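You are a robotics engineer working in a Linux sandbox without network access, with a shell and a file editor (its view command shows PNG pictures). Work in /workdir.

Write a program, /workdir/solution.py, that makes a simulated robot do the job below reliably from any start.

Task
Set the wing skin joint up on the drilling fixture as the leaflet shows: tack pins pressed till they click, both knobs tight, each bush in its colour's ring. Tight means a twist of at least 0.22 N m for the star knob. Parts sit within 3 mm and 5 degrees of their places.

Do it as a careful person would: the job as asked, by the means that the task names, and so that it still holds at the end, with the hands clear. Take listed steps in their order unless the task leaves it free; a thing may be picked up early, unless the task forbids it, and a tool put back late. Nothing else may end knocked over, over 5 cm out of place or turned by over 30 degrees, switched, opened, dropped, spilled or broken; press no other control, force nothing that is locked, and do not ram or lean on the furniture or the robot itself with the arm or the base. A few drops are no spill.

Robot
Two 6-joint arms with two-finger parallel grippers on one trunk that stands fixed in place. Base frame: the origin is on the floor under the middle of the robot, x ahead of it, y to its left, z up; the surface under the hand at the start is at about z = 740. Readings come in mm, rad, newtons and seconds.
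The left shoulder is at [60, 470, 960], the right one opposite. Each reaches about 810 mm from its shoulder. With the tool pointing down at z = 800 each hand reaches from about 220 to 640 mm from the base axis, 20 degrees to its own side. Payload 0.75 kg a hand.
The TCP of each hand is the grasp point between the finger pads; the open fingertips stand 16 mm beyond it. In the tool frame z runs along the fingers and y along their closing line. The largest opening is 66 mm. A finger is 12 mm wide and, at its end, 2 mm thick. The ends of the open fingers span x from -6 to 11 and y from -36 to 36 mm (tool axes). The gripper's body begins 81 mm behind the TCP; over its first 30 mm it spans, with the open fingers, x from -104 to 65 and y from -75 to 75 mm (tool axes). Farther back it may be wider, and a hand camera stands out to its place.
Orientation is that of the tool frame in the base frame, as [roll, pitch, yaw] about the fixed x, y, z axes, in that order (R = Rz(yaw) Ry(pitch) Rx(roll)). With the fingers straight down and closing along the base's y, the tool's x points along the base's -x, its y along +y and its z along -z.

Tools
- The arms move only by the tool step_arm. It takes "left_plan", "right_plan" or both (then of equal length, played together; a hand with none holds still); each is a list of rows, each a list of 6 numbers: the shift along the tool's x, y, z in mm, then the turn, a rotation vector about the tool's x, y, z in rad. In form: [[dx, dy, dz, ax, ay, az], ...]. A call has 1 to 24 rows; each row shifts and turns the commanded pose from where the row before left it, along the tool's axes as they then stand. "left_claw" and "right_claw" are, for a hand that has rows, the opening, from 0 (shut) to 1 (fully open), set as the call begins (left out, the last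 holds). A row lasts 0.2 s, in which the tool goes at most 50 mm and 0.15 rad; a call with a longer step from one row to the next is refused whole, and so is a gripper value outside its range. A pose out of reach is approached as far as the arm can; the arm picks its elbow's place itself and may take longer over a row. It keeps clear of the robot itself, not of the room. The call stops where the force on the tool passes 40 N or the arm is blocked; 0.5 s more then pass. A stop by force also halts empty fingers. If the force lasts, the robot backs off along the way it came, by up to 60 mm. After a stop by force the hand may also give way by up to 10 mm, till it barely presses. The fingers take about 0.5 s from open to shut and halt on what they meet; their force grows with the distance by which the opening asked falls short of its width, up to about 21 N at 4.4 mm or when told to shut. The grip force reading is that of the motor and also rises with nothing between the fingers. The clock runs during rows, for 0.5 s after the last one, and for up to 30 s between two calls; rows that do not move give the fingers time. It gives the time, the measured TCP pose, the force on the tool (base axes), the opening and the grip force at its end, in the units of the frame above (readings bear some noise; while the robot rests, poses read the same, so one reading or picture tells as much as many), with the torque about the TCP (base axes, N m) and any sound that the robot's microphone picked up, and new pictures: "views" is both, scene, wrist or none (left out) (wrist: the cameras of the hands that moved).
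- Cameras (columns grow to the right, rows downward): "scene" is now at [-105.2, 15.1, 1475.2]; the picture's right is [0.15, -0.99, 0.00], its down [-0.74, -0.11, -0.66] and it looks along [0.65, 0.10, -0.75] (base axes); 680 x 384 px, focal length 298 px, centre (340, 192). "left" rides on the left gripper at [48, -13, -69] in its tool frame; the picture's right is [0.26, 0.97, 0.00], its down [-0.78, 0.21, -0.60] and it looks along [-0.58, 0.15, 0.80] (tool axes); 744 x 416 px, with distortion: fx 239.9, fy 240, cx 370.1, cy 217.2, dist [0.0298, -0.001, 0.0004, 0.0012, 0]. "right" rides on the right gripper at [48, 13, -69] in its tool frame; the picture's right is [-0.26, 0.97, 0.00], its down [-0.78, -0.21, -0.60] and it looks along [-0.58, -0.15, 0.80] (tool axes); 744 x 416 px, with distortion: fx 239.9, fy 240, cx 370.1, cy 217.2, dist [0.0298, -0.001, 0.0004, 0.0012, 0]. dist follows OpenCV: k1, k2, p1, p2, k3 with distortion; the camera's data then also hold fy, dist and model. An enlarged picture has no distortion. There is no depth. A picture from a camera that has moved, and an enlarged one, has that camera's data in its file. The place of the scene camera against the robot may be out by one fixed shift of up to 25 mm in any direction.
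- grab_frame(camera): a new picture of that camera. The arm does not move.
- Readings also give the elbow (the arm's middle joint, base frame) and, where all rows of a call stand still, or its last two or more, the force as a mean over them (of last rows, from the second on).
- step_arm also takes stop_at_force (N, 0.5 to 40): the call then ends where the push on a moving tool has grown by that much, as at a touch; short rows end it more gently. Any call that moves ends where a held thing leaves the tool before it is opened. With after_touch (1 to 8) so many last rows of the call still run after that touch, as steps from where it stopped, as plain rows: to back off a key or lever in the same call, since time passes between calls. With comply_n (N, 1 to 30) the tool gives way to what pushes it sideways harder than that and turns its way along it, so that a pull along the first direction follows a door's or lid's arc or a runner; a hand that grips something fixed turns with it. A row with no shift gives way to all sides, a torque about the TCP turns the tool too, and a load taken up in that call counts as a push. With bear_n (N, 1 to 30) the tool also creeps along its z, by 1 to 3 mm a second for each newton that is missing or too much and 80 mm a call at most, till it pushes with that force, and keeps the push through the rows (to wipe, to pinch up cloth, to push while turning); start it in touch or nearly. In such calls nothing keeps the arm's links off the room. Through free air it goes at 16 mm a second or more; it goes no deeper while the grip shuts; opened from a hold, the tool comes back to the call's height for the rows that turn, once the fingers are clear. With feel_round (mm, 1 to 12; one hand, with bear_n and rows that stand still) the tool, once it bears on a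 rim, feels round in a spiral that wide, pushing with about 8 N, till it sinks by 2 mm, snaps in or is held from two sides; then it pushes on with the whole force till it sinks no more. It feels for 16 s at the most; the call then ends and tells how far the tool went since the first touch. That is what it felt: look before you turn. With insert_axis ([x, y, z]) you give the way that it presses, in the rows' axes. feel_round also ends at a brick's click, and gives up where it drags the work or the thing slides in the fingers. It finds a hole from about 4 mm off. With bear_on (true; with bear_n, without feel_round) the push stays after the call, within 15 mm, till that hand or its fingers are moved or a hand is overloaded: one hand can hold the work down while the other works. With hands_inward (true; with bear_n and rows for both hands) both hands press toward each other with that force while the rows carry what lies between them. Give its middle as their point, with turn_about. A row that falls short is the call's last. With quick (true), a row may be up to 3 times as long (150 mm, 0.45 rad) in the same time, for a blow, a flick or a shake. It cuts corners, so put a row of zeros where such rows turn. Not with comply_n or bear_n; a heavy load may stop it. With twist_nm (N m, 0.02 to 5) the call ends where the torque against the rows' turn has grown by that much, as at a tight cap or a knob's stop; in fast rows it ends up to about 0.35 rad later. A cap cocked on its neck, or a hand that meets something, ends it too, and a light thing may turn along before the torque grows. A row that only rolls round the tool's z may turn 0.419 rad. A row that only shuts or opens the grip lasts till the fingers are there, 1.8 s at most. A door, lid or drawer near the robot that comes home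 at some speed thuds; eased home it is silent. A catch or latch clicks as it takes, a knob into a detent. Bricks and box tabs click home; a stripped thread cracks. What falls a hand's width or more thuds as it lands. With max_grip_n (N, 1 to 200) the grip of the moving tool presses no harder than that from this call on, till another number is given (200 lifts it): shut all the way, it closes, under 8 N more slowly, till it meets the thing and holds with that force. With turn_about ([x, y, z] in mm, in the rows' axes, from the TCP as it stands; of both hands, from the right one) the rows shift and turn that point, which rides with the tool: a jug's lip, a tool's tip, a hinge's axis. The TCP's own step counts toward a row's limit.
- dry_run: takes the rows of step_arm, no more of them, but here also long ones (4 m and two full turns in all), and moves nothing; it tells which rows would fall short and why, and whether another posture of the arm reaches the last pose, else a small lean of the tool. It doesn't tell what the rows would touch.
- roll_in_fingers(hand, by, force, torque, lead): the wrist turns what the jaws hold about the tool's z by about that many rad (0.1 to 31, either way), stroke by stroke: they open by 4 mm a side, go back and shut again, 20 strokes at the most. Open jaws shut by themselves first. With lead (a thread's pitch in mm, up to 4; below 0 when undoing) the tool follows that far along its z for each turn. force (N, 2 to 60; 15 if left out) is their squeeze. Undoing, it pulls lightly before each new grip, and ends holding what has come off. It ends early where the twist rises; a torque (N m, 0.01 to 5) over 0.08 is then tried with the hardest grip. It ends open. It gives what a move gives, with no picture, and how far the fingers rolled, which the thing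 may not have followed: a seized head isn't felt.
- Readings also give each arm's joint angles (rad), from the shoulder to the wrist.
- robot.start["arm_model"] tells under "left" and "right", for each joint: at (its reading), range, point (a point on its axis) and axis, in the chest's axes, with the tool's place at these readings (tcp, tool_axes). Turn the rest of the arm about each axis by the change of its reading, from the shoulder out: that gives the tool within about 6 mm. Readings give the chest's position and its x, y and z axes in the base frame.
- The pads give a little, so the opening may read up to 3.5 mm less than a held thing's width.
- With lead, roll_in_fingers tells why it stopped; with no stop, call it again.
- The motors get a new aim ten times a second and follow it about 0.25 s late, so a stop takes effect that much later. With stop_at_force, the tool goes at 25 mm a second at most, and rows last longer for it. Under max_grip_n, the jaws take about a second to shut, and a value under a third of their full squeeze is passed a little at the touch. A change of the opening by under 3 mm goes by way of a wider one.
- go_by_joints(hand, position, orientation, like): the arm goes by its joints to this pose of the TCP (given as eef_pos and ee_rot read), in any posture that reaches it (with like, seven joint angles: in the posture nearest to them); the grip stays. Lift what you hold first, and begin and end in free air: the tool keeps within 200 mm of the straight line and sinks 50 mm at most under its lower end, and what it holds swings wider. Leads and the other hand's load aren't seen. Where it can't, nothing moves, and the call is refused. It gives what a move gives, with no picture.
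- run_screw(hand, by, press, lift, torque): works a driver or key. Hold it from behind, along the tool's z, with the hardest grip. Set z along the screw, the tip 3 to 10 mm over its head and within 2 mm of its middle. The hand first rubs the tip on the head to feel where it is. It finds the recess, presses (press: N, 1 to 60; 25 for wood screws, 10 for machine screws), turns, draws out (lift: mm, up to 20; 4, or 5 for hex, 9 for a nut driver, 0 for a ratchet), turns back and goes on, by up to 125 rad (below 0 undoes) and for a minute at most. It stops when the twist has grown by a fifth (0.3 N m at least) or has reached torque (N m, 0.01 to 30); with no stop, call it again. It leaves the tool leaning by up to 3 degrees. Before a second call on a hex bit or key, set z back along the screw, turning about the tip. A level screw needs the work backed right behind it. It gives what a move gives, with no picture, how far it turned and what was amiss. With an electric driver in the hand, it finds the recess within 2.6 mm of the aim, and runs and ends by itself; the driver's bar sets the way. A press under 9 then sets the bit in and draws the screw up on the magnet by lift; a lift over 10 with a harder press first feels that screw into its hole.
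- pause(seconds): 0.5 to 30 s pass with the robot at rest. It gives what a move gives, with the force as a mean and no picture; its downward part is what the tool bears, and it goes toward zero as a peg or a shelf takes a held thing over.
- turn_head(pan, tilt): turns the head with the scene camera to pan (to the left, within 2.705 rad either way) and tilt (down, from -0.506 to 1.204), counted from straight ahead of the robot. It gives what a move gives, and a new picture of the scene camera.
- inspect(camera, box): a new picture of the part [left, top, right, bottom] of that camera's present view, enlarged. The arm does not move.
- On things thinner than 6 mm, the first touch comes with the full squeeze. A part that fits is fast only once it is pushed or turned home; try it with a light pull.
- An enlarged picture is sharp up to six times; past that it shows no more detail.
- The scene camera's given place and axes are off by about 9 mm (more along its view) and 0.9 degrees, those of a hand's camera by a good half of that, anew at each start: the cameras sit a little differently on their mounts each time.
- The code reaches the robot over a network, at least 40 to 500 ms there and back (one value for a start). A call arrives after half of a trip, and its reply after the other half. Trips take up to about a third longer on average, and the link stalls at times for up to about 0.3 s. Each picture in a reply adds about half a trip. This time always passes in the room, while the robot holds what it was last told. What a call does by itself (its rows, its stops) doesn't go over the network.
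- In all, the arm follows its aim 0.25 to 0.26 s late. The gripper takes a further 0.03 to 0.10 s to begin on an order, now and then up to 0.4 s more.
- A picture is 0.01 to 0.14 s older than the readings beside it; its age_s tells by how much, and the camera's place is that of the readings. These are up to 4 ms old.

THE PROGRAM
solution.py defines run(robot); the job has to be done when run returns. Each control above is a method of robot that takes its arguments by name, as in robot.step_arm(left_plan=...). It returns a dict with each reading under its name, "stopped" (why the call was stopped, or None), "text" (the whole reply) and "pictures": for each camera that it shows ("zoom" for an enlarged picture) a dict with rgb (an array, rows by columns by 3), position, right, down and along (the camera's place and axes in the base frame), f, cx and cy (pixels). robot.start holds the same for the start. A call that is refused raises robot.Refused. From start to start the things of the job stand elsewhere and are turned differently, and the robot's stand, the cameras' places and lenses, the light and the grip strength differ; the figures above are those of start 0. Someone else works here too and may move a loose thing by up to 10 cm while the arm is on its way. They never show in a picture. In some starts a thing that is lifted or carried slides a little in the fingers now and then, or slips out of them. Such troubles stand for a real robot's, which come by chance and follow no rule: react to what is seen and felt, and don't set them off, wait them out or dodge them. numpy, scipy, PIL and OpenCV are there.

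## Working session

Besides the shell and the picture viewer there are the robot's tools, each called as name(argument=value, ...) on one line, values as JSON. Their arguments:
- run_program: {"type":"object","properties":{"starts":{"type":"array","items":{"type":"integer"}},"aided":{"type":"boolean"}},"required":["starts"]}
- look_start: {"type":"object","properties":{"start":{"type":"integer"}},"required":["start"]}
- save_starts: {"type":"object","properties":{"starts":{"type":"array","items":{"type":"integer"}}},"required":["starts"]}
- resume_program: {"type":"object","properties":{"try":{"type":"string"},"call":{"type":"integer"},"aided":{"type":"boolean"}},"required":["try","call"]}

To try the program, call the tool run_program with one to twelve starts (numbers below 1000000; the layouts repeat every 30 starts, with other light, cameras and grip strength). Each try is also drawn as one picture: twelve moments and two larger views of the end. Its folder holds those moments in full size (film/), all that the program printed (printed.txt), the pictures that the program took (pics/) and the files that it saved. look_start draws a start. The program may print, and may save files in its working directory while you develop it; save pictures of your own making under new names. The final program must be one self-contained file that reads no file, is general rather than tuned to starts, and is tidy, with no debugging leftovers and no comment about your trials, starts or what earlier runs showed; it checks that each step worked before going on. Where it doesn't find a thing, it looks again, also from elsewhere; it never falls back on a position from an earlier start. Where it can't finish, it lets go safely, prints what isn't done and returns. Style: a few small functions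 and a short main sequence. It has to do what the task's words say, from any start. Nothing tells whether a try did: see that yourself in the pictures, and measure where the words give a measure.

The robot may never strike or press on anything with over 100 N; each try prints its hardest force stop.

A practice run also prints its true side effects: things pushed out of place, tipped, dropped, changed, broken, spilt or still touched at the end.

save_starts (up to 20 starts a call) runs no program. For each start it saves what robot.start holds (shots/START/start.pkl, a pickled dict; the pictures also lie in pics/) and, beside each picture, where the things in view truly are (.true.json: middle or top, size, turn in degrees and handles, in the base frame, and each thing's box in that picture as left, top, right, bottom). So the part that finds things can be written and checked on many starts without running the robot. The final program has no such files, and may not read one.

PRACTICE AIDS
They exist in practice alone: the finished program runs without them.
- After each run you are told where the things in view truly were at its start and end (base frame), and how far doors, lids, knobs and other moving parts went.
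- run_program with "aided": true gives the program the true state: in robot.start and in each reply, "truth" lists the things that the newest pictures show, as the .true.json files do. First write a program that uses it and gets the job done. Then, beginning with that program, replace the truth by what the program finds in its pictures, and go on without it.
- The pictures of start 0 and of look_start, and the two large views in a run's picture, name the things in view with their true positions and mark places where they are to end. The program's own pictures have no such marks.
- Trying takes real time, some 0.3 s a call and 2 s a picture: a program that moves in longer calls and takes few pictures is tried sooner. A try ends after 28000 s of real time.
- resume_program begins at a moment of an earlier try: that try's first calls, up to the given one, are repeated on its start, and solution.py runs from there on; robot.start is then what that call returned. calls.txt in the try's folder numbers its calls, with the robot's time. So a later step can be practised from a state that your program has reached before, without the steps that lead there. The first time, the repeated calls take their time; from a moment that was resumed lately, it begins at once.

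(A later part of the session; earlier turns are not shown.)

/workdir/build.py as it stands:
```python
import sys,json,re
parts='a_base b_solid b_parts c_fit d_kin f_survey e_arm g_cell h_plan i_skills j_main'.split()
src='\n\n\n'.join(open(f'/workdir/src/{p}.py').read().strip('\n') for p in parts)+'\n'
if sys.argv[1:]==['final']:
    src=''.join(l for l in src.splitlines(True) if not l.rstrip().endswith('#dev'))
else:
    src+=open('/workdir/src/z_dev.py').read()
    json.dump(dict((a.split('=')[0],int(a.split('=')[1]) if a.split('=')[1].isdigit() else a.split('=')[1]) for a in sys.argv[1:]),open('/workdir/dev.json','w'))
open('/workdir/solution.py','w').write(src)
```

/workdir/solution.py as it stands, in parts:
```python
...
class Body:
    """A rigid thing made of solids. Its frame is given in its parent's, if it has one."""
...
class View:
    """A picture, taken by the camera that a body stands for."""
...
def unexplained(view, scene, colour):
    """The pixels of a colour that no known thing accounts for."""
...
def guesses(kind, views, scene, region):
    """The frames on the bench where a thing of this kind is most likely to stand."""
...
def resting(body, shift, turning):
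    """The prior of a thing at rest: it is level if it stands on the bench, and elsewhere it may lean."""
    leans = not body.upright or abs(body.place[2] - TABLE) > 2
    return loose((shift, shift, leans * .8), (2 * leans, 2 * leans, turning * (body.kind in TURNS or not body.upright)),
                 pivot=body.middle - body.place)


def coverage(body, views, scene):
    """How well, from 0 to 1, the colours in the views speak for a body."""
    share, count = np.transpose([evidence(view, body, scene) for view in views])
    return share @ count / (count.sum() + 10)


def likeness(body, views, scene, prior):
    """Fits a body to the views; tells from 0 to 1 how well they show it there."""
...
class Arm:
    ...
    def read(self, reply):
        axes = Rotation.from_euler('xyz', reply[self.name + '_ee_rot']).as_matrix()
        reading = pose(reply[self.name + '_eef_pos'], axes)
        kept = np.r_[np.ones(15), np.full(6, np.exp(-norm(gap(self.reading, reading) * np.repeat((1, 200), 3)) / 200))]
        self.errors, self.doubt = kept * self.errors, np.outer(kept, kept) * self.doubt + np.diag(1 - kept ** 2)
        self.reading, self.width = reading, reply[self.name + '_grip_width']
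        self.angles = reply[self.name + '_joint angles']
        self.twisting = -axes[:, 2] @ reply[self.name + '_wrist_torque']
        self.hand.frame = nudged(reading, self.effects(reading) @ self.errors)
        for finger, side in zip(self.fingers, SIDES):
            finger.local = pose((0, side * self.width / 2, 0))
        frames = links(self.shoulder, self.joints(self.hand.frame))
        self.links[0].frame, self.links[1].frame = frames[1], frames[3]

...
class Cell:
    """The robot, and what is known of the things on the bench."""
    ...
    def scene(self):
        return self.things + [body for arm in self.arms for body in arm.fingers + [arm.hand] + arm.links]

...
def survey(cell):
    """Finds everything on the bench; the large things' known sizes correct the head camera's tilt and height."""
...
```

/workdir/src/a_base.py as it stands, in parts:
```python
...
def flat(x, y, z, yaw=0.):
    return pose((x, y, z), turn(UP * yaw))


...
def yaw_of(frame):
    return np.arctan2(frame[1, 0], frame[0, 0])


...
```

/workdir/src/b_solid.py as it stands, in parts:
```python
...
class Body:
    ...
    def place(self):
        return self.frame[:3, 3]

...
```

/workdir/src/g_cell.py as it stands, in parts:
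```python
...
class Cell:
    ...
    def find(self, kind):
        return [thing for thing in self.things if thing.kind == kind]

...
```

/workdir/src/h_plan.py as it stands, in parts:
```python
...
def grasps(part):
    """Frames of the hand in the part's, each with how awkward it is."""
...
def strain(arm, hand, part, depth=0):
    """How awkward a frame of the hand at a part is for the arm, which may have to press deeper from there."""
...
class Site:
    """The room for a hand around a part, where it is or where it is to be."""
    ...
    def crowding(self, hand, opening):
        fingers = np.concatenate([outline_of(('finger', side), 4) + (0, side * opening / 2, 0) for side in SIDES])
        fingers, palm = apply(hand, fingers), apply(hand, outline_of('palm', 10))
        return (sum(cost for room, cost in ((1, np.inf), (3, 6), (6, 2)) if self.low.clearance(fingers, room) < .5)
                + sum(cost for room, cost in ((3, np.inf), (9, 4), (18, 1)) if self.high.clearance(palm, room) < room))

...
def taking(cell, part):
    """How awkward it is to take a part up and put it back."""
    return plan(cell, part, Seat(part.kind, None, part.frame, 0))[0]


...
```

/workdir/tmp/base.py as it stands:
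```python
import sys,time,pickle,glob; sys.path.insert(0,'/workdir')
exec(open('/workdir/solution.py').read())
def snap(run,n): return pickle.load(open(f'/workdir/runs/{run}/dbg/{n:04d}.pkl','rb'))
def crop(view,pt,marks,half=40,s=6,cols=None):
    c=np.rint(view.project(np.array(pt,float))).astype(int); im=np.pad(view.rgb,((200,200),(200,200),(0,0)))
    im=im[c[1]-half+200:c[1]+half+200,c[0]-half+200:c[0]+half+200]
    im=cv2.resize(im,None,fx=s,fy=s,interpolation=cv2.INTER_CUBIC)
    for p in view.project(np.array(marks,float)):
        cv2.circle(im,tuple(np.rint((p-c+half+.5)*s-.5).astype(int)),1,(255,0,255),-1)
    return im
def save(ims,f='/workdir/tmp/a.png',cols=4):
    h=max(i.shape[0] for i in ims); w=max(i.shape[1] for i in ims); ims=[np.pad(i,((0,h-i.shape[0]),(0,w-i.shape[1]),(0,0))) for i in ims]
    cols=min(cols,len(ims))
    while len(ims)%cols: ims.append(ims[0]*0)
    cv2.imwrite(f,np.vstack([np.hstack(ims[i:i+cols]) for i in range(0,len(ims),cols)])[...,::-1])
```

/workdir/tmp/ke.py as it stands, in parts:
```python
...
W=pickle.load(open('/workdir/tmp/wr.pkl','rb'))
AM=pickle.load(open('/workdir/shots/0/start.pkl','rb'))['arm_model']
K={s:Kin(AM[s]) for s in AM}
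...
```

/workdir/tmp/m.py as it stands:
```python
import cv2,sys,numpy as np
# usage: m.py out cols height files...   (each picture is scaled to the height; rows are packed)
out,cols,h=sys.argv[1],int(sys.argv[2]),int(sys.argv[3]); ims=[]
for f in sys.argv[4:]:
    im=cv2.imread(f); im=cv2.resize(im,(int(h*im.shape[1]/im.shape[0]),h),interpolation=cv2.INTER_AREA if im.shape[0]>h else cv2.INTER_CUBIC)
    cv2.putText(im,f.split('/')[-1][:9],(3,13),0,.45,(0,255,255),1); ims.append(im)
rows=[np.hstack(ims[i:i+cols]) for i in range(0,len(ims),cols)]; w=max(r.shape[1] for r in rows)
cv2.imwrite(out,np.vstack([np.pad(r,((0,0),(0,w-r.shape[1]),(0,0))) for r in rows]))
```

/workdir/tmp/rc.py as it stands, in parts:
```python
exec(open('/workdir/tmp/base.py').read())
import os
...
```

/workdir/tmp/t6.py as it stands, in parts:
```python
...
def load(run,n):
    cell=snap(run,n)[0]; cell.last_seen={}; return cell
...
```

run_program(starts=[20,21,22,23])

```text
start 20: the program ran to its end; ended at 1003 s after 450 calls; force stops 0; side effects: none; picture: runs/048_start20/film.png
truly, at the start (base frame, mm): backing board middle [340.0, 437.0, 748.0], turned -86.0 degrees; skin panel middle [623.0, 327.0, 752.0], turned 99.0 degrees; skin panel middle [518.0, 561.0, 752.0], turned -1.0 degrees; primed splice stringer middle [373.0, 153.0, 752.0], turned -88.0 degrees; drill jig bar middle [452.0, -93.0, 746.0], turned 3.0 degrees; blue slip bush middle [632.0, 102.0, 761.0], turned -111.0 degrees; blue slip bush middle [406.0, -358.0, 761.0], turned 29.0 degrees; yellow slip bush middle [675.0, -173.0, 761.0], turned -71.0 degrees; yellow slip bush middle [349.0, -172.0, 761.0], turned 12.0 degrees; white slip bush middle [562.0, -337.0, 761.0],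 turned 41.0 degrees; white slip bush middle [697.0, -289.0, 761.0], turned -126.0 degrees; brass spacer middle [720.0, -176.0, 752.0], turned -122.0 degrees; brass spacer middle [281.0, -317.0, 752.0], turned 127.0 degrees; copper tack pin middle [423.0, -220.0, 784.0], turned -90.0 degrees; copper tack pin middle [423.0, -270.0, 784.0], turned -90.0 degrees; copper tack pin middle [469.0, -220.0, 784.0], turned -90.0 degrees
truly, at the end (base frame, mm): backing board middle [501.0, 139.0, 760.0], turned -90.0 degrees; skin panel middle [462.0, 140.0, 780.0], turned 90.0 degrees; skin panel middle [538.0, 140.0, 780.0], turned -90.0 degrees; primed splice stringer middle [500.0, 140.0, 784.0], turned -90.0 degrees; drill jig bar middle [452.0, -93.0, 746.0], turned 3.0 degrees; blue slip bush middle [632.0, 102.0, 761.0], turned -111.0 degrees; blue slip bush middle [406.0, -358.0, 761.0], turned 29.0 degrees; yellow slip bush middle [414.0, -160.0, 761.0], turned -115.0 degrees; yellow slip bush middle [349.0, -172.0, 761.0], turned 12.0 degrees; white slip bush middle [562.0, -337.0, 761.0], turned 41.0 degrees; white slip bush middle [697.0, -289.0, 761.0], turned -126.0 degrees; brass spacer middle [720.0, -176.0, 752.0], turned -122.0 degrees; brass spacer middle [501.0, -15.0, 788.0], turned 145.0 degrees; copper tack pin middle [479.0, 240.0, 788.0], turned -33.0 degrees; copper tack pin middle [479.0, 40.0, 788.0], turned -107.0 degrees; star knob middle [284.0, 633.0, 753.0], turned 56.0 degrees
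Mishap: the spacer is out of reach.
Mishap: the spacer is out of reach.
Mishap: the spacer is out of reach.
Mishap: the spacer is out of reach.
Mishap: the spacer is out of reach.
Mishap: the spacer is out of reach.
Mishap: the spacer is out of reach.
Mishap: the spacer is out of reach.
Not done: spacer, jig, knob, knob, yellow, yellow, blue, blue, white, white (too many mishaps).

start 21: the program ran to its end; ended at 3202 s after 1101 calls; force stops 0; side effects: none; picture: runs/048_start21/film.png
truly, at the start (base frame, mm): backing board middle [378.0, 362.0, 748.0], turned -96.0 degrees; skin panel middle [567.0, 285.0, 752.0], turned -13.0 degrees; skin panel middle [607.0, 521.0, 752.0], turned 58.0 degrees; primed splice stringer middle [401.0, 13.0, 752.0], turned -85.0 degrees; drill jig bar middle [542.0, -213.0, 746.0], turned 0.0 degrees; blue slip bush middle [601.0, -438.0, 761.0], turned 151.0 degrees; blue slip bush middle [399.0, -356.0, 761.0], turned -1.0 degrees; yellow slip bush middle [513.0, -271.0, 761.0], turned -68.0 degrees; yellow slip bush middle [655.0, -446.0, 761.0], turned 164.0 degrees; white slip bush middle [800.0, -441.0, 761.0], turned 20.0 degrees; white slip bush middle [560.0, -155.0, 761.0], turned 176.0 degrees; brass spacer middle [383.0, -482.0, 752.0], turned -8.0 degrees; brass spacer middle [369.0, -298.0, 752.0], turned 165.0 degrees; copper tack pin middle [473.0, -320.0, 784.0], turned -90.0 degrees; copper tack pin middle [473.0, -370.0, 784.0], turned -90.0 degrees; copper tack pin middle [519.0, -320.0, 784.0], turned -90.0 degrees
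truly, at the end (base frame, mm): backing board middle [551.0, 39.0, 760.0], turned 90.0 degrees; skin panel middle [512.0, 40.0, 780.0], turned 90.0 degrees; skin panel middle [588.0, 40.0, 780.0], turned -90.0 degrees; primed splice stringer middle [551.0, 40.0, 784.0], turned -90.0 degrees; drill jig bar middle [550.0, 40.0, 806.0], turned -90.0 degrees; blue slip bush middle [534.0, 89.0, 805.0], turned -167.0 degrees; blue slip bush middle [566.0, -10.0, 805.0], turned 106.0 degrees; yellow slip bush middle [566.0, 89.0, 805.0], turned -132.0 degrees; yellow slip bush middle [535.0, -10.0, 805.0], turned -123.0 degrees; white slip bush middle [566.0, 39.0, 805.0], turned -27.0 degrees; white slip bush middle [534.0, 40.0, 805.0], turned 131.0 degrees; brass spacer middle [550.0, 194.0, 788.0], turned 123.0 degrees; brass spacer middle [551.0, -115.0, 788.0], turned -137.0 degrees; copper tack pin middle [529.0, 140.0, 789.0], turned -5.0 degrees; copper tack pin middle [571.0, 140.0, 789.0], turned -39.0 degrees; copper tack pin middle [571.0, -60.0, 788.0], turned -33.0 degrees
Mishap: the left arm stopped: stopped in row 1 (left hand): the held thing left the tool; the commanded pose is now the measured one.
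A knob is tight at 0.42 N m.
A knob is tight at 0.43 N m.
Mishap: the right arm stopped: stopped in row 8 (right hand): the held thing left the tool; the commanded pose is now the measured one.
Mishap: the blue is not as it seemed.
The joint is set up.

start 22: the program ran to its end; ended at 2254 s after 953 calls; force stops 0; side effects: none; picture: runs/048_start22/film.png
truly, at the start (base frame, mm): backing board middle [398.0, 474.0, 748.0], turned -92.0 degrees; skin panel middle [605.0, 308.0, 752.0], turned -5.0 degrees; skin panel middle [570.0, 463.0, 752.0], turned -10.0 degrees; primed splice stringer middle [412.0, 60.0, 752.0], turned 96.0 degrees; drill jig bar middle [552.0, -181.0, 746.0], turned -1.0 degrees; blue slip bush middle [378.0, -429.0, 761.0], turned -39.0 degrees; blue slip bush middle [707.0, -266.0, 761.0], turned 59.0 degrees; yellow slip bush middle [422.0, -454.0, 761.0], turned -8.0 degrees; yellow slip bush middle [645.0, -94.0, 761.0], turned 148.0 degrees; white slip bush middle [786.0, -314.0, 761.0], turned 95.0 degrees; white slip bush middle [759.0, -246.0, 761.0], turned -123.0 degrees; brass spacer middle [393.0, -283.0, 752.0], turned 61.0 degrees; brass spacer middle [596.0, -465.0, 752.0], turned -105.0 degrees; copper tack pin middle [462.0, -297.0, 784.0], turned -87.0 degrees; copper tack pin middle [465.0, -347.0, 784.0], turned -87.0 degrees; copper tack pin middle [508.0, -295.0, 784.0], turned -87.0 degrees
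truly, at the end (base frame, mm): backing board middle [550.0, 39.0, 760.0], turned -90.0 degrees; skin panel middle [589.0, 40.0, 780.0], turned -90.0 degrees; skin panel middle [512.0, 40.0, 780.0], turned 90.0 degrees; primed splice stringer middle [551.0, 40.0, 784.0], turned 90.0 degrees; drill jig bar middle [550.0, 41.0, 806.0], turned 90.0 degrees; blue slip bush middle [378.0, -429.0, 761.0], turned -39.0 degrees; blue slip bush middle [707.0, -266.0, 761.0], turned 59.0 degrees; yellow slip bush middle [422.0, -454.0, 761.0], turned -8.0 degrees; yellow slip bush middle [564.0, -410.0, 761.0], turned 162.0 degrees; white slip bush middle [786.0, -314.0, 761.0], turned 95.0 degrees; white slip bush middle [759.0, -246.0, 761.0], turned -123.0 degrees; brass spacer middle [550.0, 195.0, 788.0], turned 89.0 degrees; brass spacer middle [550.0, -115.0, 788.0], turned -89.0 degrees; copper tack pin middle [529.0, 140.0, 788.0], turned 14.0 degrees; copper tack pin middle [571.0, 140.0, 788.0], turned 9.0 degrees; copper tack pin middle [571.0, -60.0, 789.0], turned -101.0 degrees
Mishap: the skin is not where it was.
A knob is tight at 0.45 N m.
Mishap: no knob is to be seen.
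Mishap: no knob is to be seen.
Mishap: no knob is to be seen.
Mishap: no knob is to be seen.
Mishap: no knob is to be seen.
Mishap: no knob is to be seen.
Mishap: no knob is to be seen.
Mishap: no knob is to be seen.
Not done: knob, yellow, yellow, blue, blue, white, white (too many mishaps).

start 23: the program ran to its end; ended at 2055 s after 808 calls; force stops 0; side effects: none; picture: runs/048_start23/film.png
truly, at the start (base frame, mm): backing board middle [341.0, 295.0, 748.0], turned -75.0 degrees; skin panel middle [583.0, 247.0, 752.0], turned -5.0 degrees; skin panel middle [476.0, 466.0, 752.0], turned -103.0 degrees; primed splice stringer middle [363.0, -18.0, 752.0], turned -91.0 degrees; drill jig bar middle [452.0, -269.0, 746.0], turned 0.0 degrees; blue slip bush middle [306.0, -508.0, 761.0], turned 124.0 degrees; blue slip bush middle [653.0, -231.0, 761.0], turned 5.0 degrees; yellow slip bush middle [372.0, -442.0, 761.0], turned -48.0 degrees; yellow slip bush middle [447.0, -461.0, 761.0], turned -169.0 degrees; white slip bush middle [741.0, -303.0, 761.0], turned 18.0 degrees; white slip bush middle [778.0, -424.0, 761.0], turned -14.0 degrees; brass spacer middle [291.0, -73.0, 752.0], turned 31.0 degrees; brass spacer middle [523.0, -514.0, 752.0], turned -164.0 degrees; copper tack pin middle [437.0, -368.0, 784.0], turned -85.0 degrees; copper tack pin middle [442.0, -418.0, 784.0], turned -85.0 degrees; copper tack pin middle [483.0, -364.0, 784.0], turned -85.0 degrees
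truly, at the end (base frame, mm): backing board middle [500.0, -11.0, 760.0], turned 90.0 degrees; skin panel middle [462.0, -10.0, 780.0], turned 90.0 degrees; skin panel middle [539.0, -10.0, 780.0], turned -90.0 degrees; primed splice stringer middle [501.0, -10.0, 784.0], turned -90.0 degrees; drill jig bar middle [500.0, -10.0, 806.0], turned 90.0 degrees; blue slip bush middle [517.0, -59.0, 805.0], turned -132.0 degrees; blue slip bush middle [485.0, 41.0, 805.0], turned 51.0 degrees; yellow slip bush middle [517.0, 41.0, 805.0], turned 73.0 degrees; yellow slip bush middle [485.0, -60.0, 805.0], turned -78.0 degrees; white slip bush middle [485.0, -9.0, 805.0], turned 19.0 degrees; white slip bush middle [517.0, -9.0, 805.0], turned -13.0 degrees; brass spacer middle [500.0, 145.0, 788.0], turned 47.0 degrees; brass spacer middle [501.0, -165.0, 788.0], turned -119.0 degrees; copper tack pin middle [479.0, -110.0, 788.0], turned -47.0 degrees; copper tack pin middle [521.0, -110.0, 788.0], turned -13.0 degrees; copper tack pin middle [521.0, 90.0, 788.0], turned 2.0 degrees
A knob is tight at 0.43 N m.
A knob is tight at 0.40 N m.
The joint is set up.
```

View /workdir/runs/048_start20/film.png

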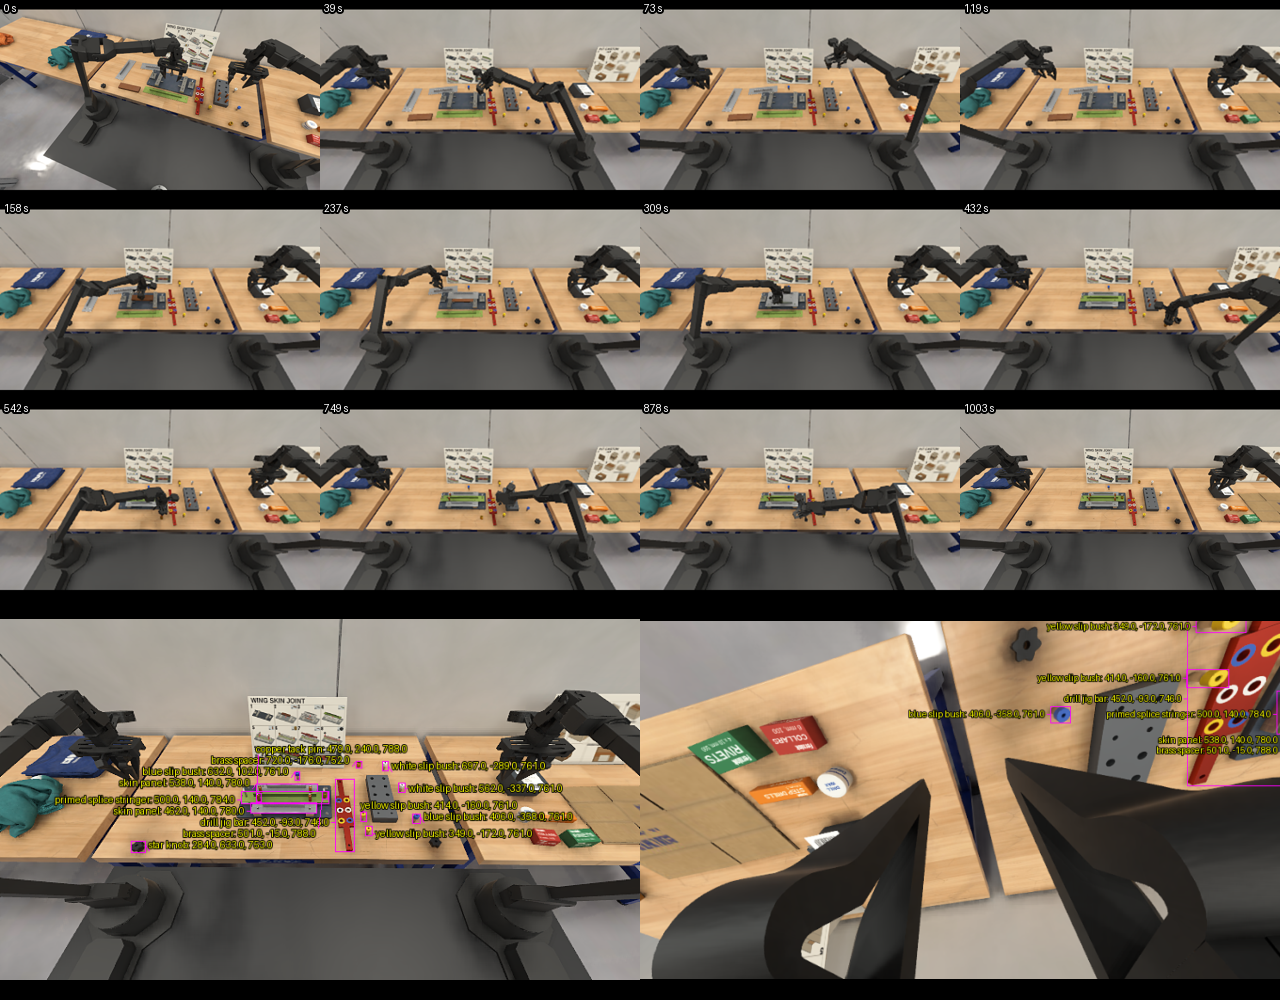

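View /workdir/runs/048_start22/film.png

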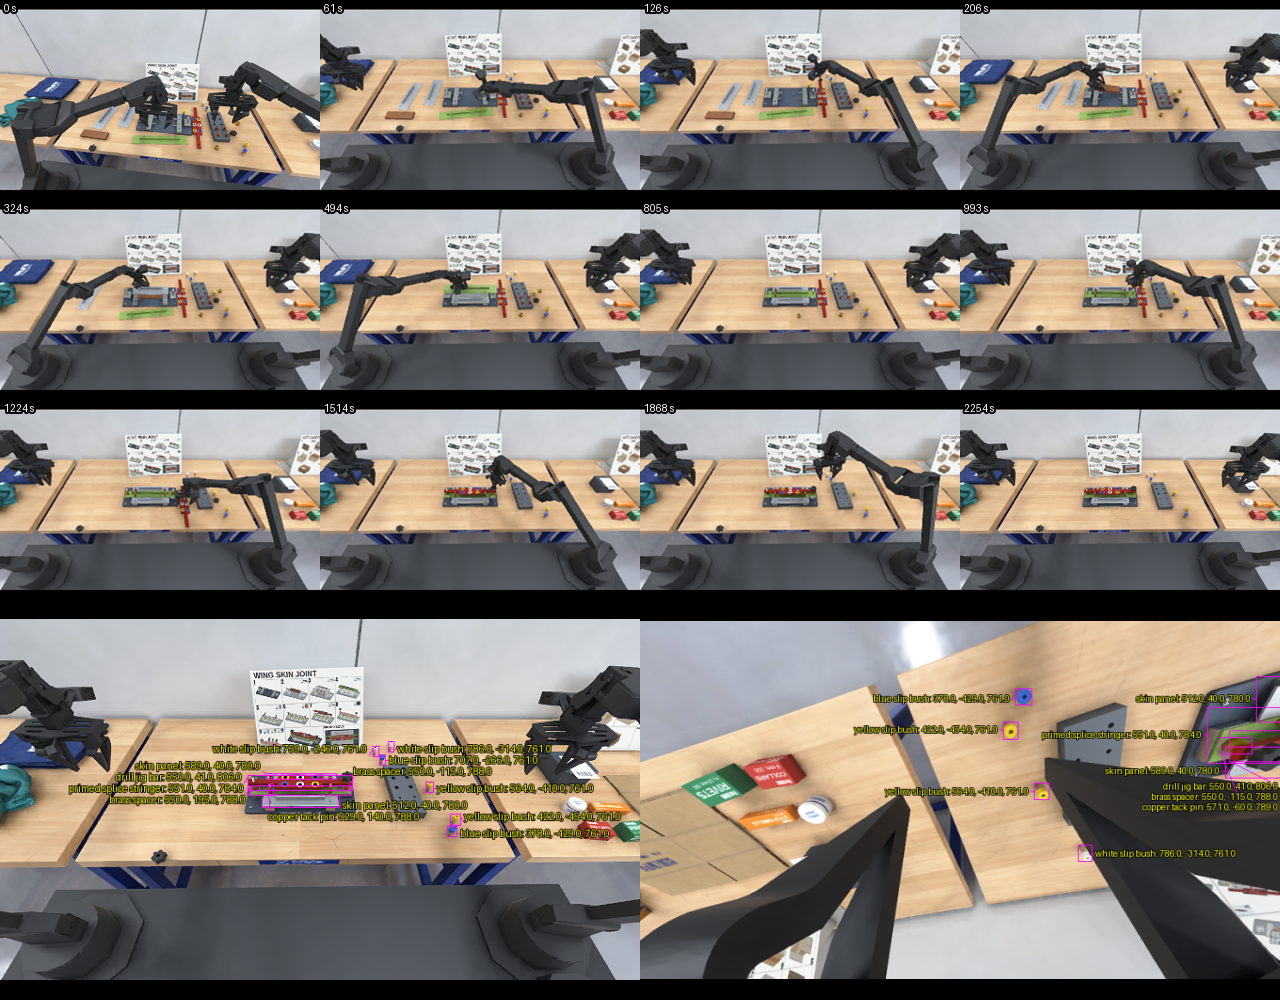

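```bash
cd /workdir; ls runs/048_start20 runs/048_start22; ls runs/048_start20/pics | head -20 | tr '\n' ' '; ls runs/048_start20/pics | tail -12 | tr '\n' ' '; ls shots | tr '\n' ' '; cat src/b_parts.py
```

```text
runs/048_start20:
calls.txt
film
film.png
pics
printed.txt
solution.py

runs/048_start22:
calls.txt
film
film.png
pics
printed.txt
solution.py
000_left.json 000_left.png 000_right.json 000_right.png 000_scene.json 000_scene.png 006_zoom.json 006_zoom.png 009_zoom.json 009_zoom.png 015_zoom.json 015_zoom.png 018_zoom.json 018_zoom.png 019_scene.json 019_scene.png 020_zoom.json 020_zoom.png 021_zoom.json 021_zoom.png 495_zoom.json 495_zoom.png 496_zoom.json 496_zoom.png 497_zoom.json 497_zoom.png 498_zoom.json 498_zoom.png 499_zoom.json 499_zoom.png 500_zoom.json 500_zoom.png 0 1 10 11 12 13 14 15 16 17 18 19 2 3 30 31 32 33 34 35 36 37 38 39 4 40 41 42 43 44 45 46 47 48 49 5 6 7 8 9 SIDES = (-1, 1)
CORNERS = list(itertools.product(SIDES, SIDES))
RINGS = [(-50, 16, 'yellow'), (50, -16, 'yellow'), (50, 16, 'blue'), (-50, -16, 'blue'),
         (0, 16, 'white'), (0, -16, 'white')]
LONG = dict(board=85, skin=100, stringer=155, jig=155)
BUSHES = ('blue', 'yellow', 'white')
GRIPS = dict(board=((0, 0, 10), 50), skin=((0, 12, 13), 4), stringer=((0, 0, 13), 4), jig=((0, 0, 8.5), 58),
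             pin=((0, 0, 40), 12.8), spacer=((0, 0, 13), 22), knob=((0, 0, 20.5), 37),
             **{colour: ((0, 0, 38), 20) for colour in BUSHES})
BLOCK_HOLES = list(itertools.product((-92, -46, 0, 46, 92), (-25, 25)))


def fixture_model():
    solids = [Hull([(x * (185 - a), y * (85 - b), z) for x, y in CORNERS for a, b in ((0, 10), (10, 0), (3, 3))
                    for z in (0, 11.8)], 'plate')]
    for x in SIDES:
        solids += [box(100 * x, 0, 30, 160, 11.8, 28, 'steel'), box(155 * x, 0, 40, 58, 11.8, 31.7, 'steel'),
                   Rod(155 * x, 0, 3.9, 31.7, 88, 'steel', 's')]
    for x, y in CORNERS:
        solids += [disc(100 * x, 21 * y, 3.2, 28), Rod(100 * x, 58 * y, 3, 28, 37.5, 'steel', 's'),
                   box(72.5 * x, 30 * y, 25, 8, 11.8, 22, 'steel'), Rod(166 * x, 66 * y, 5.3, 12, 16, 'steel', '')]
    return solids


def knob_model():
    lobe = [(0, 0)] + [(side * a, r) for a, r in ((.07, 19.8), (.26, 17.2), (np.pi / 6, 14.6)) for side in SIDES]
    corners = [(r * np.cos(a), r * np.sin(a), z) for a, r in lobe for z in (11.4, 26)]
    return ([Hull(apply(flat(0, 0, 0, k * np.pi / 3), corners), 'black') for k in range(6)]
            + [Rod(0, 0, 10.8, 0, 11.4, 'steel', 'sb'), disc(0, 0, 4.5, 26), disc(0, 0, 3.4, 0)])


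def finger_model(side):
    tip = itertools.product((-2.2, 7.9), (0, 1.37 * side), (16,))
    middle = itertools.product((-18.45, 16.85), (4.4 * side, 22.2 * side), (-30,))
    profile = (-18, -29), (18.5, -29), (26, -41), (-24, -55), (28, -50), (-22, -85), (19, -85)
    root = [(x, y * side, z) for x, z in profile for y in (2.5, 27)]
    return [Hull([*tip, *middle], 'black'), Hull(root, 'black', False)]


MODELS = {
    'fixture': fixture_model(),
    'board': [box(0, 0, 168.6, 49.3, 0, 15.2, 'brown')],
    'skin': [box(0, 0, 250, 74.8, 0, 3.6, 'alu'), box(0, 12, 160, 3.9, 3.6, 23.5, 'alu')]
            + [disc(100 * x, y, 3.4, z) for x in SIDES for y in (20, -17) for z in (3.6, 0)],
    'stringer': [box(0, 0, 344, 58.2, 0, 3.7, 'green'), box(0, 0, 250, 3.8, 3.7, 23.4, 'green')]
                + [disc(100 * x, 21 * y, 3.4, z) for x, y in CORNERS for z in (3.7, 0)]
                + [disc(155 * x, 0, 4.4, z) for x in SIDES for z in (3.7, 0)],
    'jig': [box(0, 0, 150, 58, 0, 12, 'red'), box(0, 0, 344, 22, 0, 12, 'red')]
           + [disc(155 * x, 0, 4.4, z) for x in SIDES for z in (12, 0)]
           + [disc(x, y, 12.4, 12, colour, 1) for x, y, colour in RINGS]
           + [disc(x, y, 6.8, z) for x, y, _ in RINGS for z in (12, 0)],
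    'block': [box(0, 0, 228, 92, 0, 32, 'grey')] + [disc(x, y, 7.1, 32) for x, y in BLOCK_HOLES],
    'pin': [Rod(0, 0, 6.35, 17.7, 51, 'copper'), Rod(0, 0, 3.1, 51, 59.5, 'steel', 'st'),
            Rod(0, 0, 2.8, 1, 18, 'steel', 'sb')],
    'spacer': [Rod(0, 0, 11, 0, 24, 'brass'), disc(0, 0, 4.4, 24), disc(0, 0, 4.4, 0)],
    'knob': knob_model(),
    'leaflet': [Hull([(x, y + z * .52, z) for x in (-213, 213) for y in (0, 4) for z in (low, low + 52)], 'paper')
                for low in range(0, 260, 52)],
    'palm': [box(0, 0, 50, 150, -115, -81, 'black', False), box(50, 0, 30, 56, -111, -62, 'black', False),
             box(-62, 0, 84, 50, -150, -81, 'black', False), box(0, 0, 64, 64, -230, -110, 'black', False)],
    'link': [box(0, 0, 76, 76, -30, 330, 'black', False)],
    **{('finger', side): finger_model(side) for side in SIDES},
    **{colour: [Rod(0, 0, 10, 29, 42, colour), Rod(0, 0, 6, 0, 29, 'steel', 's'), disc(0, 0, 3.3, 42)]
       for colour in BUSHES},
}
```

```bash
cd /workdir && python build.py && cp solution.py tmp/devsol.py && python build.py final && cat > tmp/sv.py <<'EOF'
import sys,time,pickle,glob,os,json
exec(open('/workdir/tmp/base.py').read().replace("/workdir/solution.py","/workdir/tmp/devsol.py"))
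from PIL import Image
def pic(f):
    d=json.load(open(f[:-3]+'json')); d['rgb']=np.array(Image.open(f).convert('RGB')); return d
def files(run): return sorted(glob.glob(f'/workdir/runs/{run}/pics/*.png'),key=lambda f:int(os.path.basename(f).split('_')[0]))
class Fake:
    Refused=KeyError
    def __init__(s,run):
        s.start=pickle.load(open('/workdir/shots/0/start.pkl','rb')); fs=files(run)
        k=[i for i,f in enumerate(fs) if f.endswith('scene.png')][1]; s.scene=fs[k]; s.z=[f for f in fs[k:] if 'zoom' in f]
        for n,y in(('left',500),('right',-500)): s.start[n+'_eef_pos']=[340,y,1060]
    def turn_head(s,**k): return {**s.start,'pictures':{'scene':pic(s.scene)}}
    def inspect(s,**k): return {'pictures':{'zoom':pic(s.z.pop(0))}}
def surveyed(run):
    cell=Cell(Fake(run)); z=cell.robot.z[:3]; survey(cell); return cell,[View(pic(f),cell.eye) for f in z]
EOF
cat > tmp/t9.py <<'EOF'
exec(open('/workdir/tmp/sv.py').read())
cell,views=surveyed('048_start22')
print([g[:3,3] for g in guesses('knob',views,cell.scene(),np.array([(100,-800),(900,800)]))])
for g in guesses('knob',views,cell.scene(),np.array([(250,-600),(900,700)]))[:6]:
    b=Body('knob',g); s=likeness(b,views,cell.scene(),resting(b,4,10)); print(g[:3,3],b.place,s,coverage(b,views,cell.scene()))
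save([v.rgb for v in views[:1]]+[(unexplained(views[0],cell.scene(),'black')[...,None]*np.ones(3)*255).astype(np.uint8)],cols=2)
EOF
OMP_NUM_THREADS=1 python tmp/t9.py
```

```text
find fixture 0.85 (array([519.8,  64.7, 761.4]), array([0., 0., 1.]))
find jig 0.81 (array([ 533.8, -163.6,  747.2]), array([0., 0., 1.]))
find stringer 0.97 (array([389.8,  75.7, 743.7]), array([0., 0., 1.]))
find board 0.98 (array([369.2, 489.5, 747.6]), array([0., 0., 1.]))
find skin 0.90 (array([579.7, 329.2, 743.6]), array([0., 0., 1.]))
find skin 0.95 (array([543.4, 484.2, 743.6]), array([0., 0., 1.]))
find block 0.87 (array([ 539.4, -299. ,  767.4]), array([0., 0., 1.]))
find leaflet 0.76 (array([836.6,  30.3, 870. ]), array([0., 0., 1.]))
find pin 0.60 (array([ 448.5, -331.1,  786.6]), array([-0.01, -0.01,  1.  ]))
find pin 0.66 (array([ 444.8, -281.4,  786.7]), array([-0.01, -0.  ,  1.  ]))
find pin 0.63 (array([ 490.7, -278. ,  786.7]), array([-0.01,  0.  ,  1.  ]))
find pin 0.50 (array([ 494.4, -327.8,  786.7]), array([-0.  , -0.01,  1.  ]))
find knob 0.58 (array([ 491.8, -393. ,  755.4]), array([0., 0., 1.]))
find knob 0.17 (array([291. , 454.1, 755.4]), array([0., 0., 1.]))
find spacer 0.85 (array([ 375.4, -267.9,  752. ]), array([0., 0., 1.]))
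find spacer 0.82 (array([ 581.3, -446.6,  752. ]), array([0., 0., 1.]))
find blue 0.86 (array([ 362.3, -413.8,  770.7]), array([0., 0., 1.]))
find blue 0.64 (array([ 688.6, -245.6,  770.7]), array([0., 0., 1.]))
find yellow 0.74 (array([ 407.3, -438.4,  770.7]), array([0., 0., 1.]))
find yellow 0.81 (array([624.4, -75.6, 770.7]), array([0., 0., 1.]))
find white 0.59 (array([ 741.1, -225.8,  770.7]), array([0., 0., 1.]))
find white 0.59 (array([ 768.4, -292.7,  770.7]), array([0., 0., 1.]))
[array([ 232., -198.,  740.]), array([ 234., -352.,  740.]), array([228., 268., 740.]), array([272., 450., 740.]), array([232., 674., 740.]), array([ 234., -154.,  740.]), array([226., 400., 740.]), array([228., 330., 740.]), array([ 238., -612.,  740.]), array([ 234., -268.,  740.]), array([230.,   4., 740.]), array([ 236., -338.,  740.]), array([ 236., -554.,  740.]), array([230., 146., 740.])]
[272. 450. 740.] [273.274 451.842 740.   ] 0.824371055589176 0.9089219330855018
[ 250. -576.  740.] [ 252.359 -574.441  740.   ] 0.006643094396228437 0.056466302367941715
[ 250. -562.  740.] [ 248.987 -560.751  740.   ] 0.016591251885369532 0.09401709401709402
[ 264. -574.  740.] [ 269.272 -572.436  740.   ] 0.030790914511844746 0.12701252236135957
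[ 250. -376.  740.] [ 250.952 -378.398  740.   ] 0.19934426229508195 0.608
[ 250. -590.  740.] [ 258.058 -591.115  740.   ] 0.010822510822510822 0.040584415584415584
```

```bash
cd /workdir && sleep 2; cat > tmp/t10.py <<'EOF'
exec(open('/workdir/tmp/sv.py').read())
cell,views=surveyed('048_start20')
sp=max(cell.find('spacer'),key=lambda b:b.place[0]); print(sp.place, taking(cell,sp))
print(cell.find('leaflet')[0].frame)
y=max(cell.find('yellow'),key=lambda b:b.place[0]); y.frame=flat(414,-160,740)
print(taking(cell,sp))
arm=cell.arms[1]; site=Site(cell,sp,sp.frame)
for c,g in grasps(sp):
    o=sorted([(strain(arm,f@g,sp),site.crowding(f@g,31),round(np.degrees(yaw_of(f)))) for _,f in site.frames])[:4]
    print(round(c,1),np.round(o,1).tolist())
pickle.dump(cell,open('/workdir/tmp/c20.pkl','wb'))
EOF
OMP_NUM_THREADS=1 python tmp/t10.py
```

```text
find fixture 0.55 (array([486.7, 132.6, 761.4]), array([0., 0., 1.]))
find jig 0.87 (array([457.4, -92.9, 747.2]), array([0., 0., 1.]))
find stringer 0.97 (array([379.4, 153.9, 743.7]), array([0., 0., 1.]))
find board 0.99 (array([347.8, 437.3, 747.6]), array([0., 0., 1.]))
find skin 0.94 (array([526. , 562.3, 743.6]), array([0., 0., 1.]))
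find skin 0.95 (array([627.8, 326.2, 743.6]), array([0., 0., 1.]))
find block 0.88 (array([ 520.9, -245.3,  767.4]), array([0., 0., 1.]))
find leaflet 0.73 (array([787.1, 100.6, 870. ]), array([0., 0., 1.]))
find pin 0.61 (array([ 425.5, -267.5,  786.7]), array([-0.01,  0.01,  1.  ]))
find pin 0.69 (array([ 425.9, -217.6,  786.8]), array([-0.02,  0.01,  1.  ]))
find pin 0.60 (array([ 471.9, -217.9,  786.8]), array([-0.02,  0.  ,  1.  ]))
find pin 0.55 (array([ 471.5, -267.8,  786.7]), array([-0.01,  0.01,  1.  ]))
find knob 0.67 (array([291.3, 635.2, 755.4]), array([0., 0., 1.]))
find knob 0.77 (array([ 308.3, -400.3,  755.4]), array([0., 0., 1.]))
find spacer 0.84 (array([ 283.4, -313.8,  752. ]), array([0., 0., 1.]))
find spacer 0.52 (array([ 722.9, -175.3,  752. ]), array([0., 0., 1.]))
find blue 0.76 (array([ 407.9, -355. ,  770.7]), array([0., 0., 1.]))
find blue 0.64 (array([636.3, 102.6, 770.7]), array([0., 0., 1.]))
find yellow 0.82 (array([ 351.5, -169.1,  770.7]), array([0., 0., 1.]))
find yellow 0.67 (array([ 677.6, -171.8,  770.7]), array([0., 0., 1.]))
find white 0.76 (array([ 563.8, -334.8,  770.7]), array([0., 0., 1.]))
find white 0.62 (array([ 699.6, -288.6,  770.7]), array([0., 0., 1.]))
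[ 722.863 -175.277  740.   ] inf
[[ -0.029   1.      0.    717.51 ]
 [ -1.     -0.029   0.    102.65 ]
 [  0.      0.      1.    740.   ]
 [  0.      0.      0.      1.   ]]
inf
0.0 [[inf, 5.0, -165.0], [inf, 5.0, -150.0], [inf, 5.0, -60.0], [inf, 5.0, 105.0]]
0.0 [[inf, 1.0, 15.0], [inf, 5.0, 90.0], [inf, 5.0, 105.0], [inf, 5.0, 120.0]]
0.1 [[inf, 1.0, 15.0], [inf, 1.0, 90.0], [inf, 1.0, 105.0], [inf, 1.0, 120.0]]
0.3 [[inf, 0.0, 120.0], [inf, 1.0, 0.0], [inf, 1.0, 15.0], [inf, 1.0, 90.0]]
0.5 [[inf, 0.0, 0.0], [inf, 0.0, 15.0], [inf, 0.0, 105.0], [inf, 0.0, 120.0]]
0.8 [[inf, 0.0, 0.0], [inf, 0.0, 15.0], [inf, 0.0, 120.0], [inf, 0.0, 135.0]]
1.1 [[inf, 0.0, 120.0], [inf, 0.0, 135.0], [inf, 1.0, -15.0], [inf, 1.0, 0.0]]
1.5 [[inf, 0.0, 120.0], [inf, 0.0, 135.0], [inf, 1.0, -15.0], [inf, 1.0, 75.0]]
1.9 [[inf, 0.0, 120.0], [inf, 0.0, 135.0], [inf, 1.0, -15.0], [inf, 1.0, 105.0]]
2.5 [[12.7, inf, 30.0], [13.9, inf, 15.0], [inf, 0.0, 120.0], [inf, 0.0, 135.0]]
3.0 [[8.0, inf, 30.0], [8.6, inf, 15.0], [17.1, inf, 45.0], [inf, 1.0, -30.0]]
3.7 [[7.9, inf, 15.0], [9.4, inf, 30.0], [13.4, inf, 45.0], [inf, 5.0, -30.0]]
4.4 [[9.3, inf, 15.0], [11.6, inf, 30.0], [12.7, inf, 45.0], [15.9, inf, 0.0]]
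5.1 [[11.0, inf, 15.0], [12.0, inf, 30.0], [14.2, inf, 45.0], [inf, inf, -165.0]]
```

View /workdir/tmp/a.png

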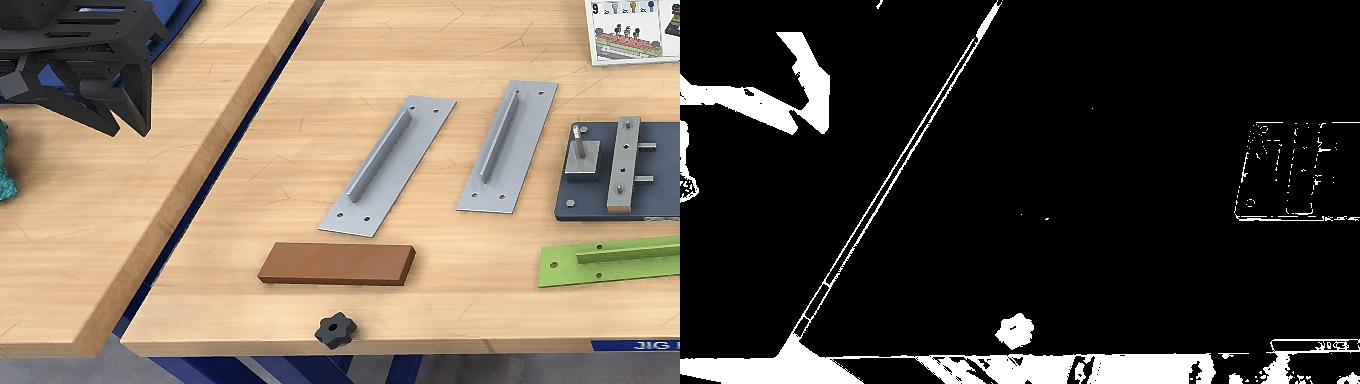

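save_starts(starts=[20,21,22,23,24,25,26,27,28,29])

```text
shots/20: start.pkl, pics/000_scene.true.json, pics/000_right.true.json, pics/000_left.true.json
shots/21: start.pkl, pics/000_scene.true.json, pics/000_right.true.json, pics/000_left.true.json
shots/22: start.pkl, pics/000_scene.true.json, pics/000_right.true.json, pics/000_left.true.json
shots/23: start.pkl, pics/000_scene.true.json, pics/000_right.true.json, pics/000_left.true.json
shots/24: start.pkl, pics/000_scene.true.json, pics/000_right.true.json, pics/000_left.true.json
shots/25: start.pkl, pics/000_scene.true.json, pics/000_right.true.json, pics/000_left.true.json
shots/26: start.pkl, pics/000_scene.true.json, pics/000_right.true.json, pics/000_left.true.json
shots/27: start.pkl, pics/000_scene.true.json, pics/000_right.true.json, pics/000_left.true.json
shots/28: start.pkl, pics/000_scene.true.json, pics/000_right.true.json, pics/000_left.true.json
shots/29: start.pkl, pics/000_scene.true.json, pics/000_right.true.json, pics/000_left.true.json
```

```bash
cd /workdir && ls tmp/*.py | tr '\n' ' '; grep -l "def carry\|carry *=" tmp/*.py; ls shots/20 shots/20/pics; python - <<'EOF'
import json,glob
d=json.load(open(glob.glob('/workdir/shots/20/pics/*scene.true.json')[0]))
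print(str(d)[:1500])
EOF
```

```text
tmp/ak.py tmp/ba.py tmp/base.py tmp/cal.py tmp/cal2.py tmp/col.py tmp/devsol.py tmp/dim2.py tmp/dims.py tmp/dr.py tmp/dr2.py tmp/e.py tmp/e1.py tmp/e2.py tmp/e3.py tmp/e4.py tmp/ed.py tmp/edge.py tmp/ff.py tmp/fing.py tmp/geo.py tmp/k1.py tmp/k2.py tmp/ke.py tmp/ke2.py tmp/kk.py tmp/leaf.py tmp/lg.py tmp/m.py tmp/p3.py tmp/p4.py tmp/p5.py tmp/p6.py tmp/pl.py tmp/pl2.py tmp/pl3.py tmp/rc.py tmp/rings.py tmp/rv.py tmp/st.py tmp/stat.py tmp/sv.py tmp/sv1.py tmp/sv2.py tmp/sv3.py tmp/t.py tmp/t1.py tmp/t10.py tmp/t2.py tmp/t3.py tmp/t4.py tmp/t5.py tmp/t6.py tmp/t7.py tmp/t8.py tmp/t9.py tmp/tq.py tmp/tq2.py tmp/tw.py tmp/wr.py tmp/x.py tmp/x1.py tmp/x2.py tmp/x3.py tmp/x4.py tmp/x5.py tmp/x6.py tmp/x7.py tmp/x8.py tmp/xh.py tmp/devsol.py
tmp/pl.py
tmp/t3.py
tmp/t6.py
shots/20:
pics
start.pkl

shots/20/pics:
000_left.json
000_left.png
000_left.true.json
000_right.json
000_right.png
000_right.true.json
000_scene.json
000_scene.png
000_scene.true.json
{'time_s': 0.0, 'things': [{'name': 'backing board', 'centre': [340.0, 437.0, 748.0], 'size': [169.0, 50.0, 16.0], 'yaw': -86.0, 'tilt': 0, 'foot_top_z': [740.0, 756.0], 'box': [251, 155, 299, 177]}, {'name': 'skin panel', 'centre': [623.0, 327.0, 752.0], 'size': [250.0, 75.0, 24.0], 'yaw': 99.0, 'tilt': 0, 'foot_top_z': [740.0, 764.0], 'box': [298, 113, 359, 133]}, {'name': 'skin panel', 'centre': [518.0, 561.0, 752.0], 'size': [250.0, 75.0, 24.0], 'yaw': -1.0, 'tilt': 0, 'foot_top_z': [740.0, 764.0], 'box': [244, 106, 290, 151]}, {'name': 'primed splice stringer', 'centre': [373.0, 153.0, 752.0], 'size': [344.0, 58.0, 24.0], 'yaw': -88.0, 'tilt': 0, 'foot_top_z': [740.0, 764.0], 'box': [303, 163, 400, 199]}, {'name': 'drill jig bar', 'centre': [452.0, -93.0, 746.0], 'size': [344.0, 58.0, 12.0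], 'yaw': 3.0, 'tilt': 0, 'foot_top_z': [740.0, 752.0], 'box': [413, 144, 434, 225]}, {'name': 'blue slip bush', 'centre': [632.0, 102.0, 761.0], 'size': [20.0, 20.0, 42.0], 'yaw': -111.0, 'tilt': 0, 'foot_top_z': [740.0, 782.0]}, {'name': 'blue slip bush', 'centre': [406.0, -358.0, 761.0], 'size': [20.0, 20.0, 42.0], 'yaw': 29.0, 'tilt': 0, 'foot_top_z': [740.0, 782.0], 'box': [501, 205, 513, 215]}, {'name': 'yellow slip bush', 'centre': [675.0, -173.0, 761.0], 'size': [20.0, 20.0, 42.0], 'yaw': -71.0, 'tilt': 0, 'foot_top_z': [740.0, 782.0], 'box': [451, 134, 459, 144]}, {'name': 'yellow slip bush', 'centre': [349.0, -172.0, 761.0], 'size': [20.0, 20.0, 42.0], 'yaw': 12.0, 'tilt': 0, 
```

```bash
cd /workdir && cat tmp/pl.py; python - <<'EOF'
import json,glob,collections
for s in range(30):
    T={}
    for f in glob.glob(f'/workdir/shots/{s}/pics/*.true.json'):
        for t in json.load(open(f))['things']: T[(t['name'],tuple(t.get('centre',t.get('top',()))))]=t
    c=collections.Counter(k[0] for k in T)
    if s in(0,24): print(c)
    print(s,len(T),[(k[1][:2]) for k in T if 'knob' in k[0]], [(k[0],k[1],T[k].get('size')) for k in T if 'fixture' in k[0] or 'bench' in k[0]])
EOF
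python tmp/m.py tmp/a.png 2 480 shots/2[4-9]/pics/000_scene.png
```

```text
import sys,time,pickle; sys.path.insert(0,'/workdir')
exec(open('/workdir/solution.py').read())
class R: pass
def carry(cell,part,seat):
    global line
    way=plan(cell,part,seat)
    line+=f' {seat.kind}{"" if seat.support is cell.things[0] else "*"+str(seat.frame[:2,3].round().astype(int)).replace(" ",",")}:{way[0]:.0f}{way[1].name[0] if way[1] else ""}{int(np.degrees(np.arccos(-way[2][2,2]*.9999))) if way[1] else ""}'
    if way[1] and part.kind in LONG: line+=f'b{abs(apply(way[2],PINCH)[0]):.0f}'
    part.frame=seat.frame
note=lambda t:0
def draw_out(cell,jig):
    global line
    start=jig.frame
    for goal in [drawn(jig, far) for far in range(50, 140, 15)]:
        jig.frame = goal
        if taking(cell, jig) < EASY: break
    jig.frame=start; jig.handle, jig.width = (-98, 0, 8.5), 22
    line+=' DRAW'; carry(cell,jig,Seat('jig',None,goal,0)); jig.handle, jig.width = GRIPS['jig']; return True

for s in map(int,sys.argv[1:]):
    r=R(); r.start=pickle.load(open(f'/workdir/shots/{s}/start.pkl','rb'))
    cell=Cell(r); cell.things=[Body(k,f) for k,f in pickle.load(open(f'/workdir/tmp/layout{s}.pkl','rb'))]
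    line=f'start {s} {cell.things[0].place[:2].round()}'; t=time.time()
    try:
        fetch_early(cell)
        for seat in list(leaflet_order(cell)): cell.placed.append(fill(cell,seat))
    except Trouble as e: line+=f" !! {e}"
    print(line,round(time.time()-t))
Counter({'copper tack pin': 3, 'skin panel': 2, 'blue slip bush': 2, 'yellow slip bush': 2, 'white slip bush': 2, 'brass spacer': 2, 'backing board': 1, 'primed splice stringer': 1, 'drill jig bar': 1})
0 16 [] []
1 16 [] []
2 16 [] []
3 16 [] []
4 16 [] []
5 16 [] []
6 16 [] []
7 16 [] []
8 16 [] []
9 16 [] []
10 16 [] []
11 16 [] []
12 16 [] []
13 16 [] []
14 16 [] []
15 16 [] []
16 16 [] []
17 16 [] []
18 16 [] []
19 16 [] []
20 16 [] []
21 16 [] []
22 16 [] []
23 16 [] []
Counter({'copper tack pin': 3, 'skin panel': 2, 'blue slip bush': 2, 'yellow slip bush': 2, 'white slip bush': 2, 'brass spacer': 2, 'backing board': 1, 'primed splice stringer': 1, 'drill jig bar': 1})
24 16 [] []
25 16 [] []
26 16 [] []
27 16 [] []
28 16 [] []
29 16 [] []
```

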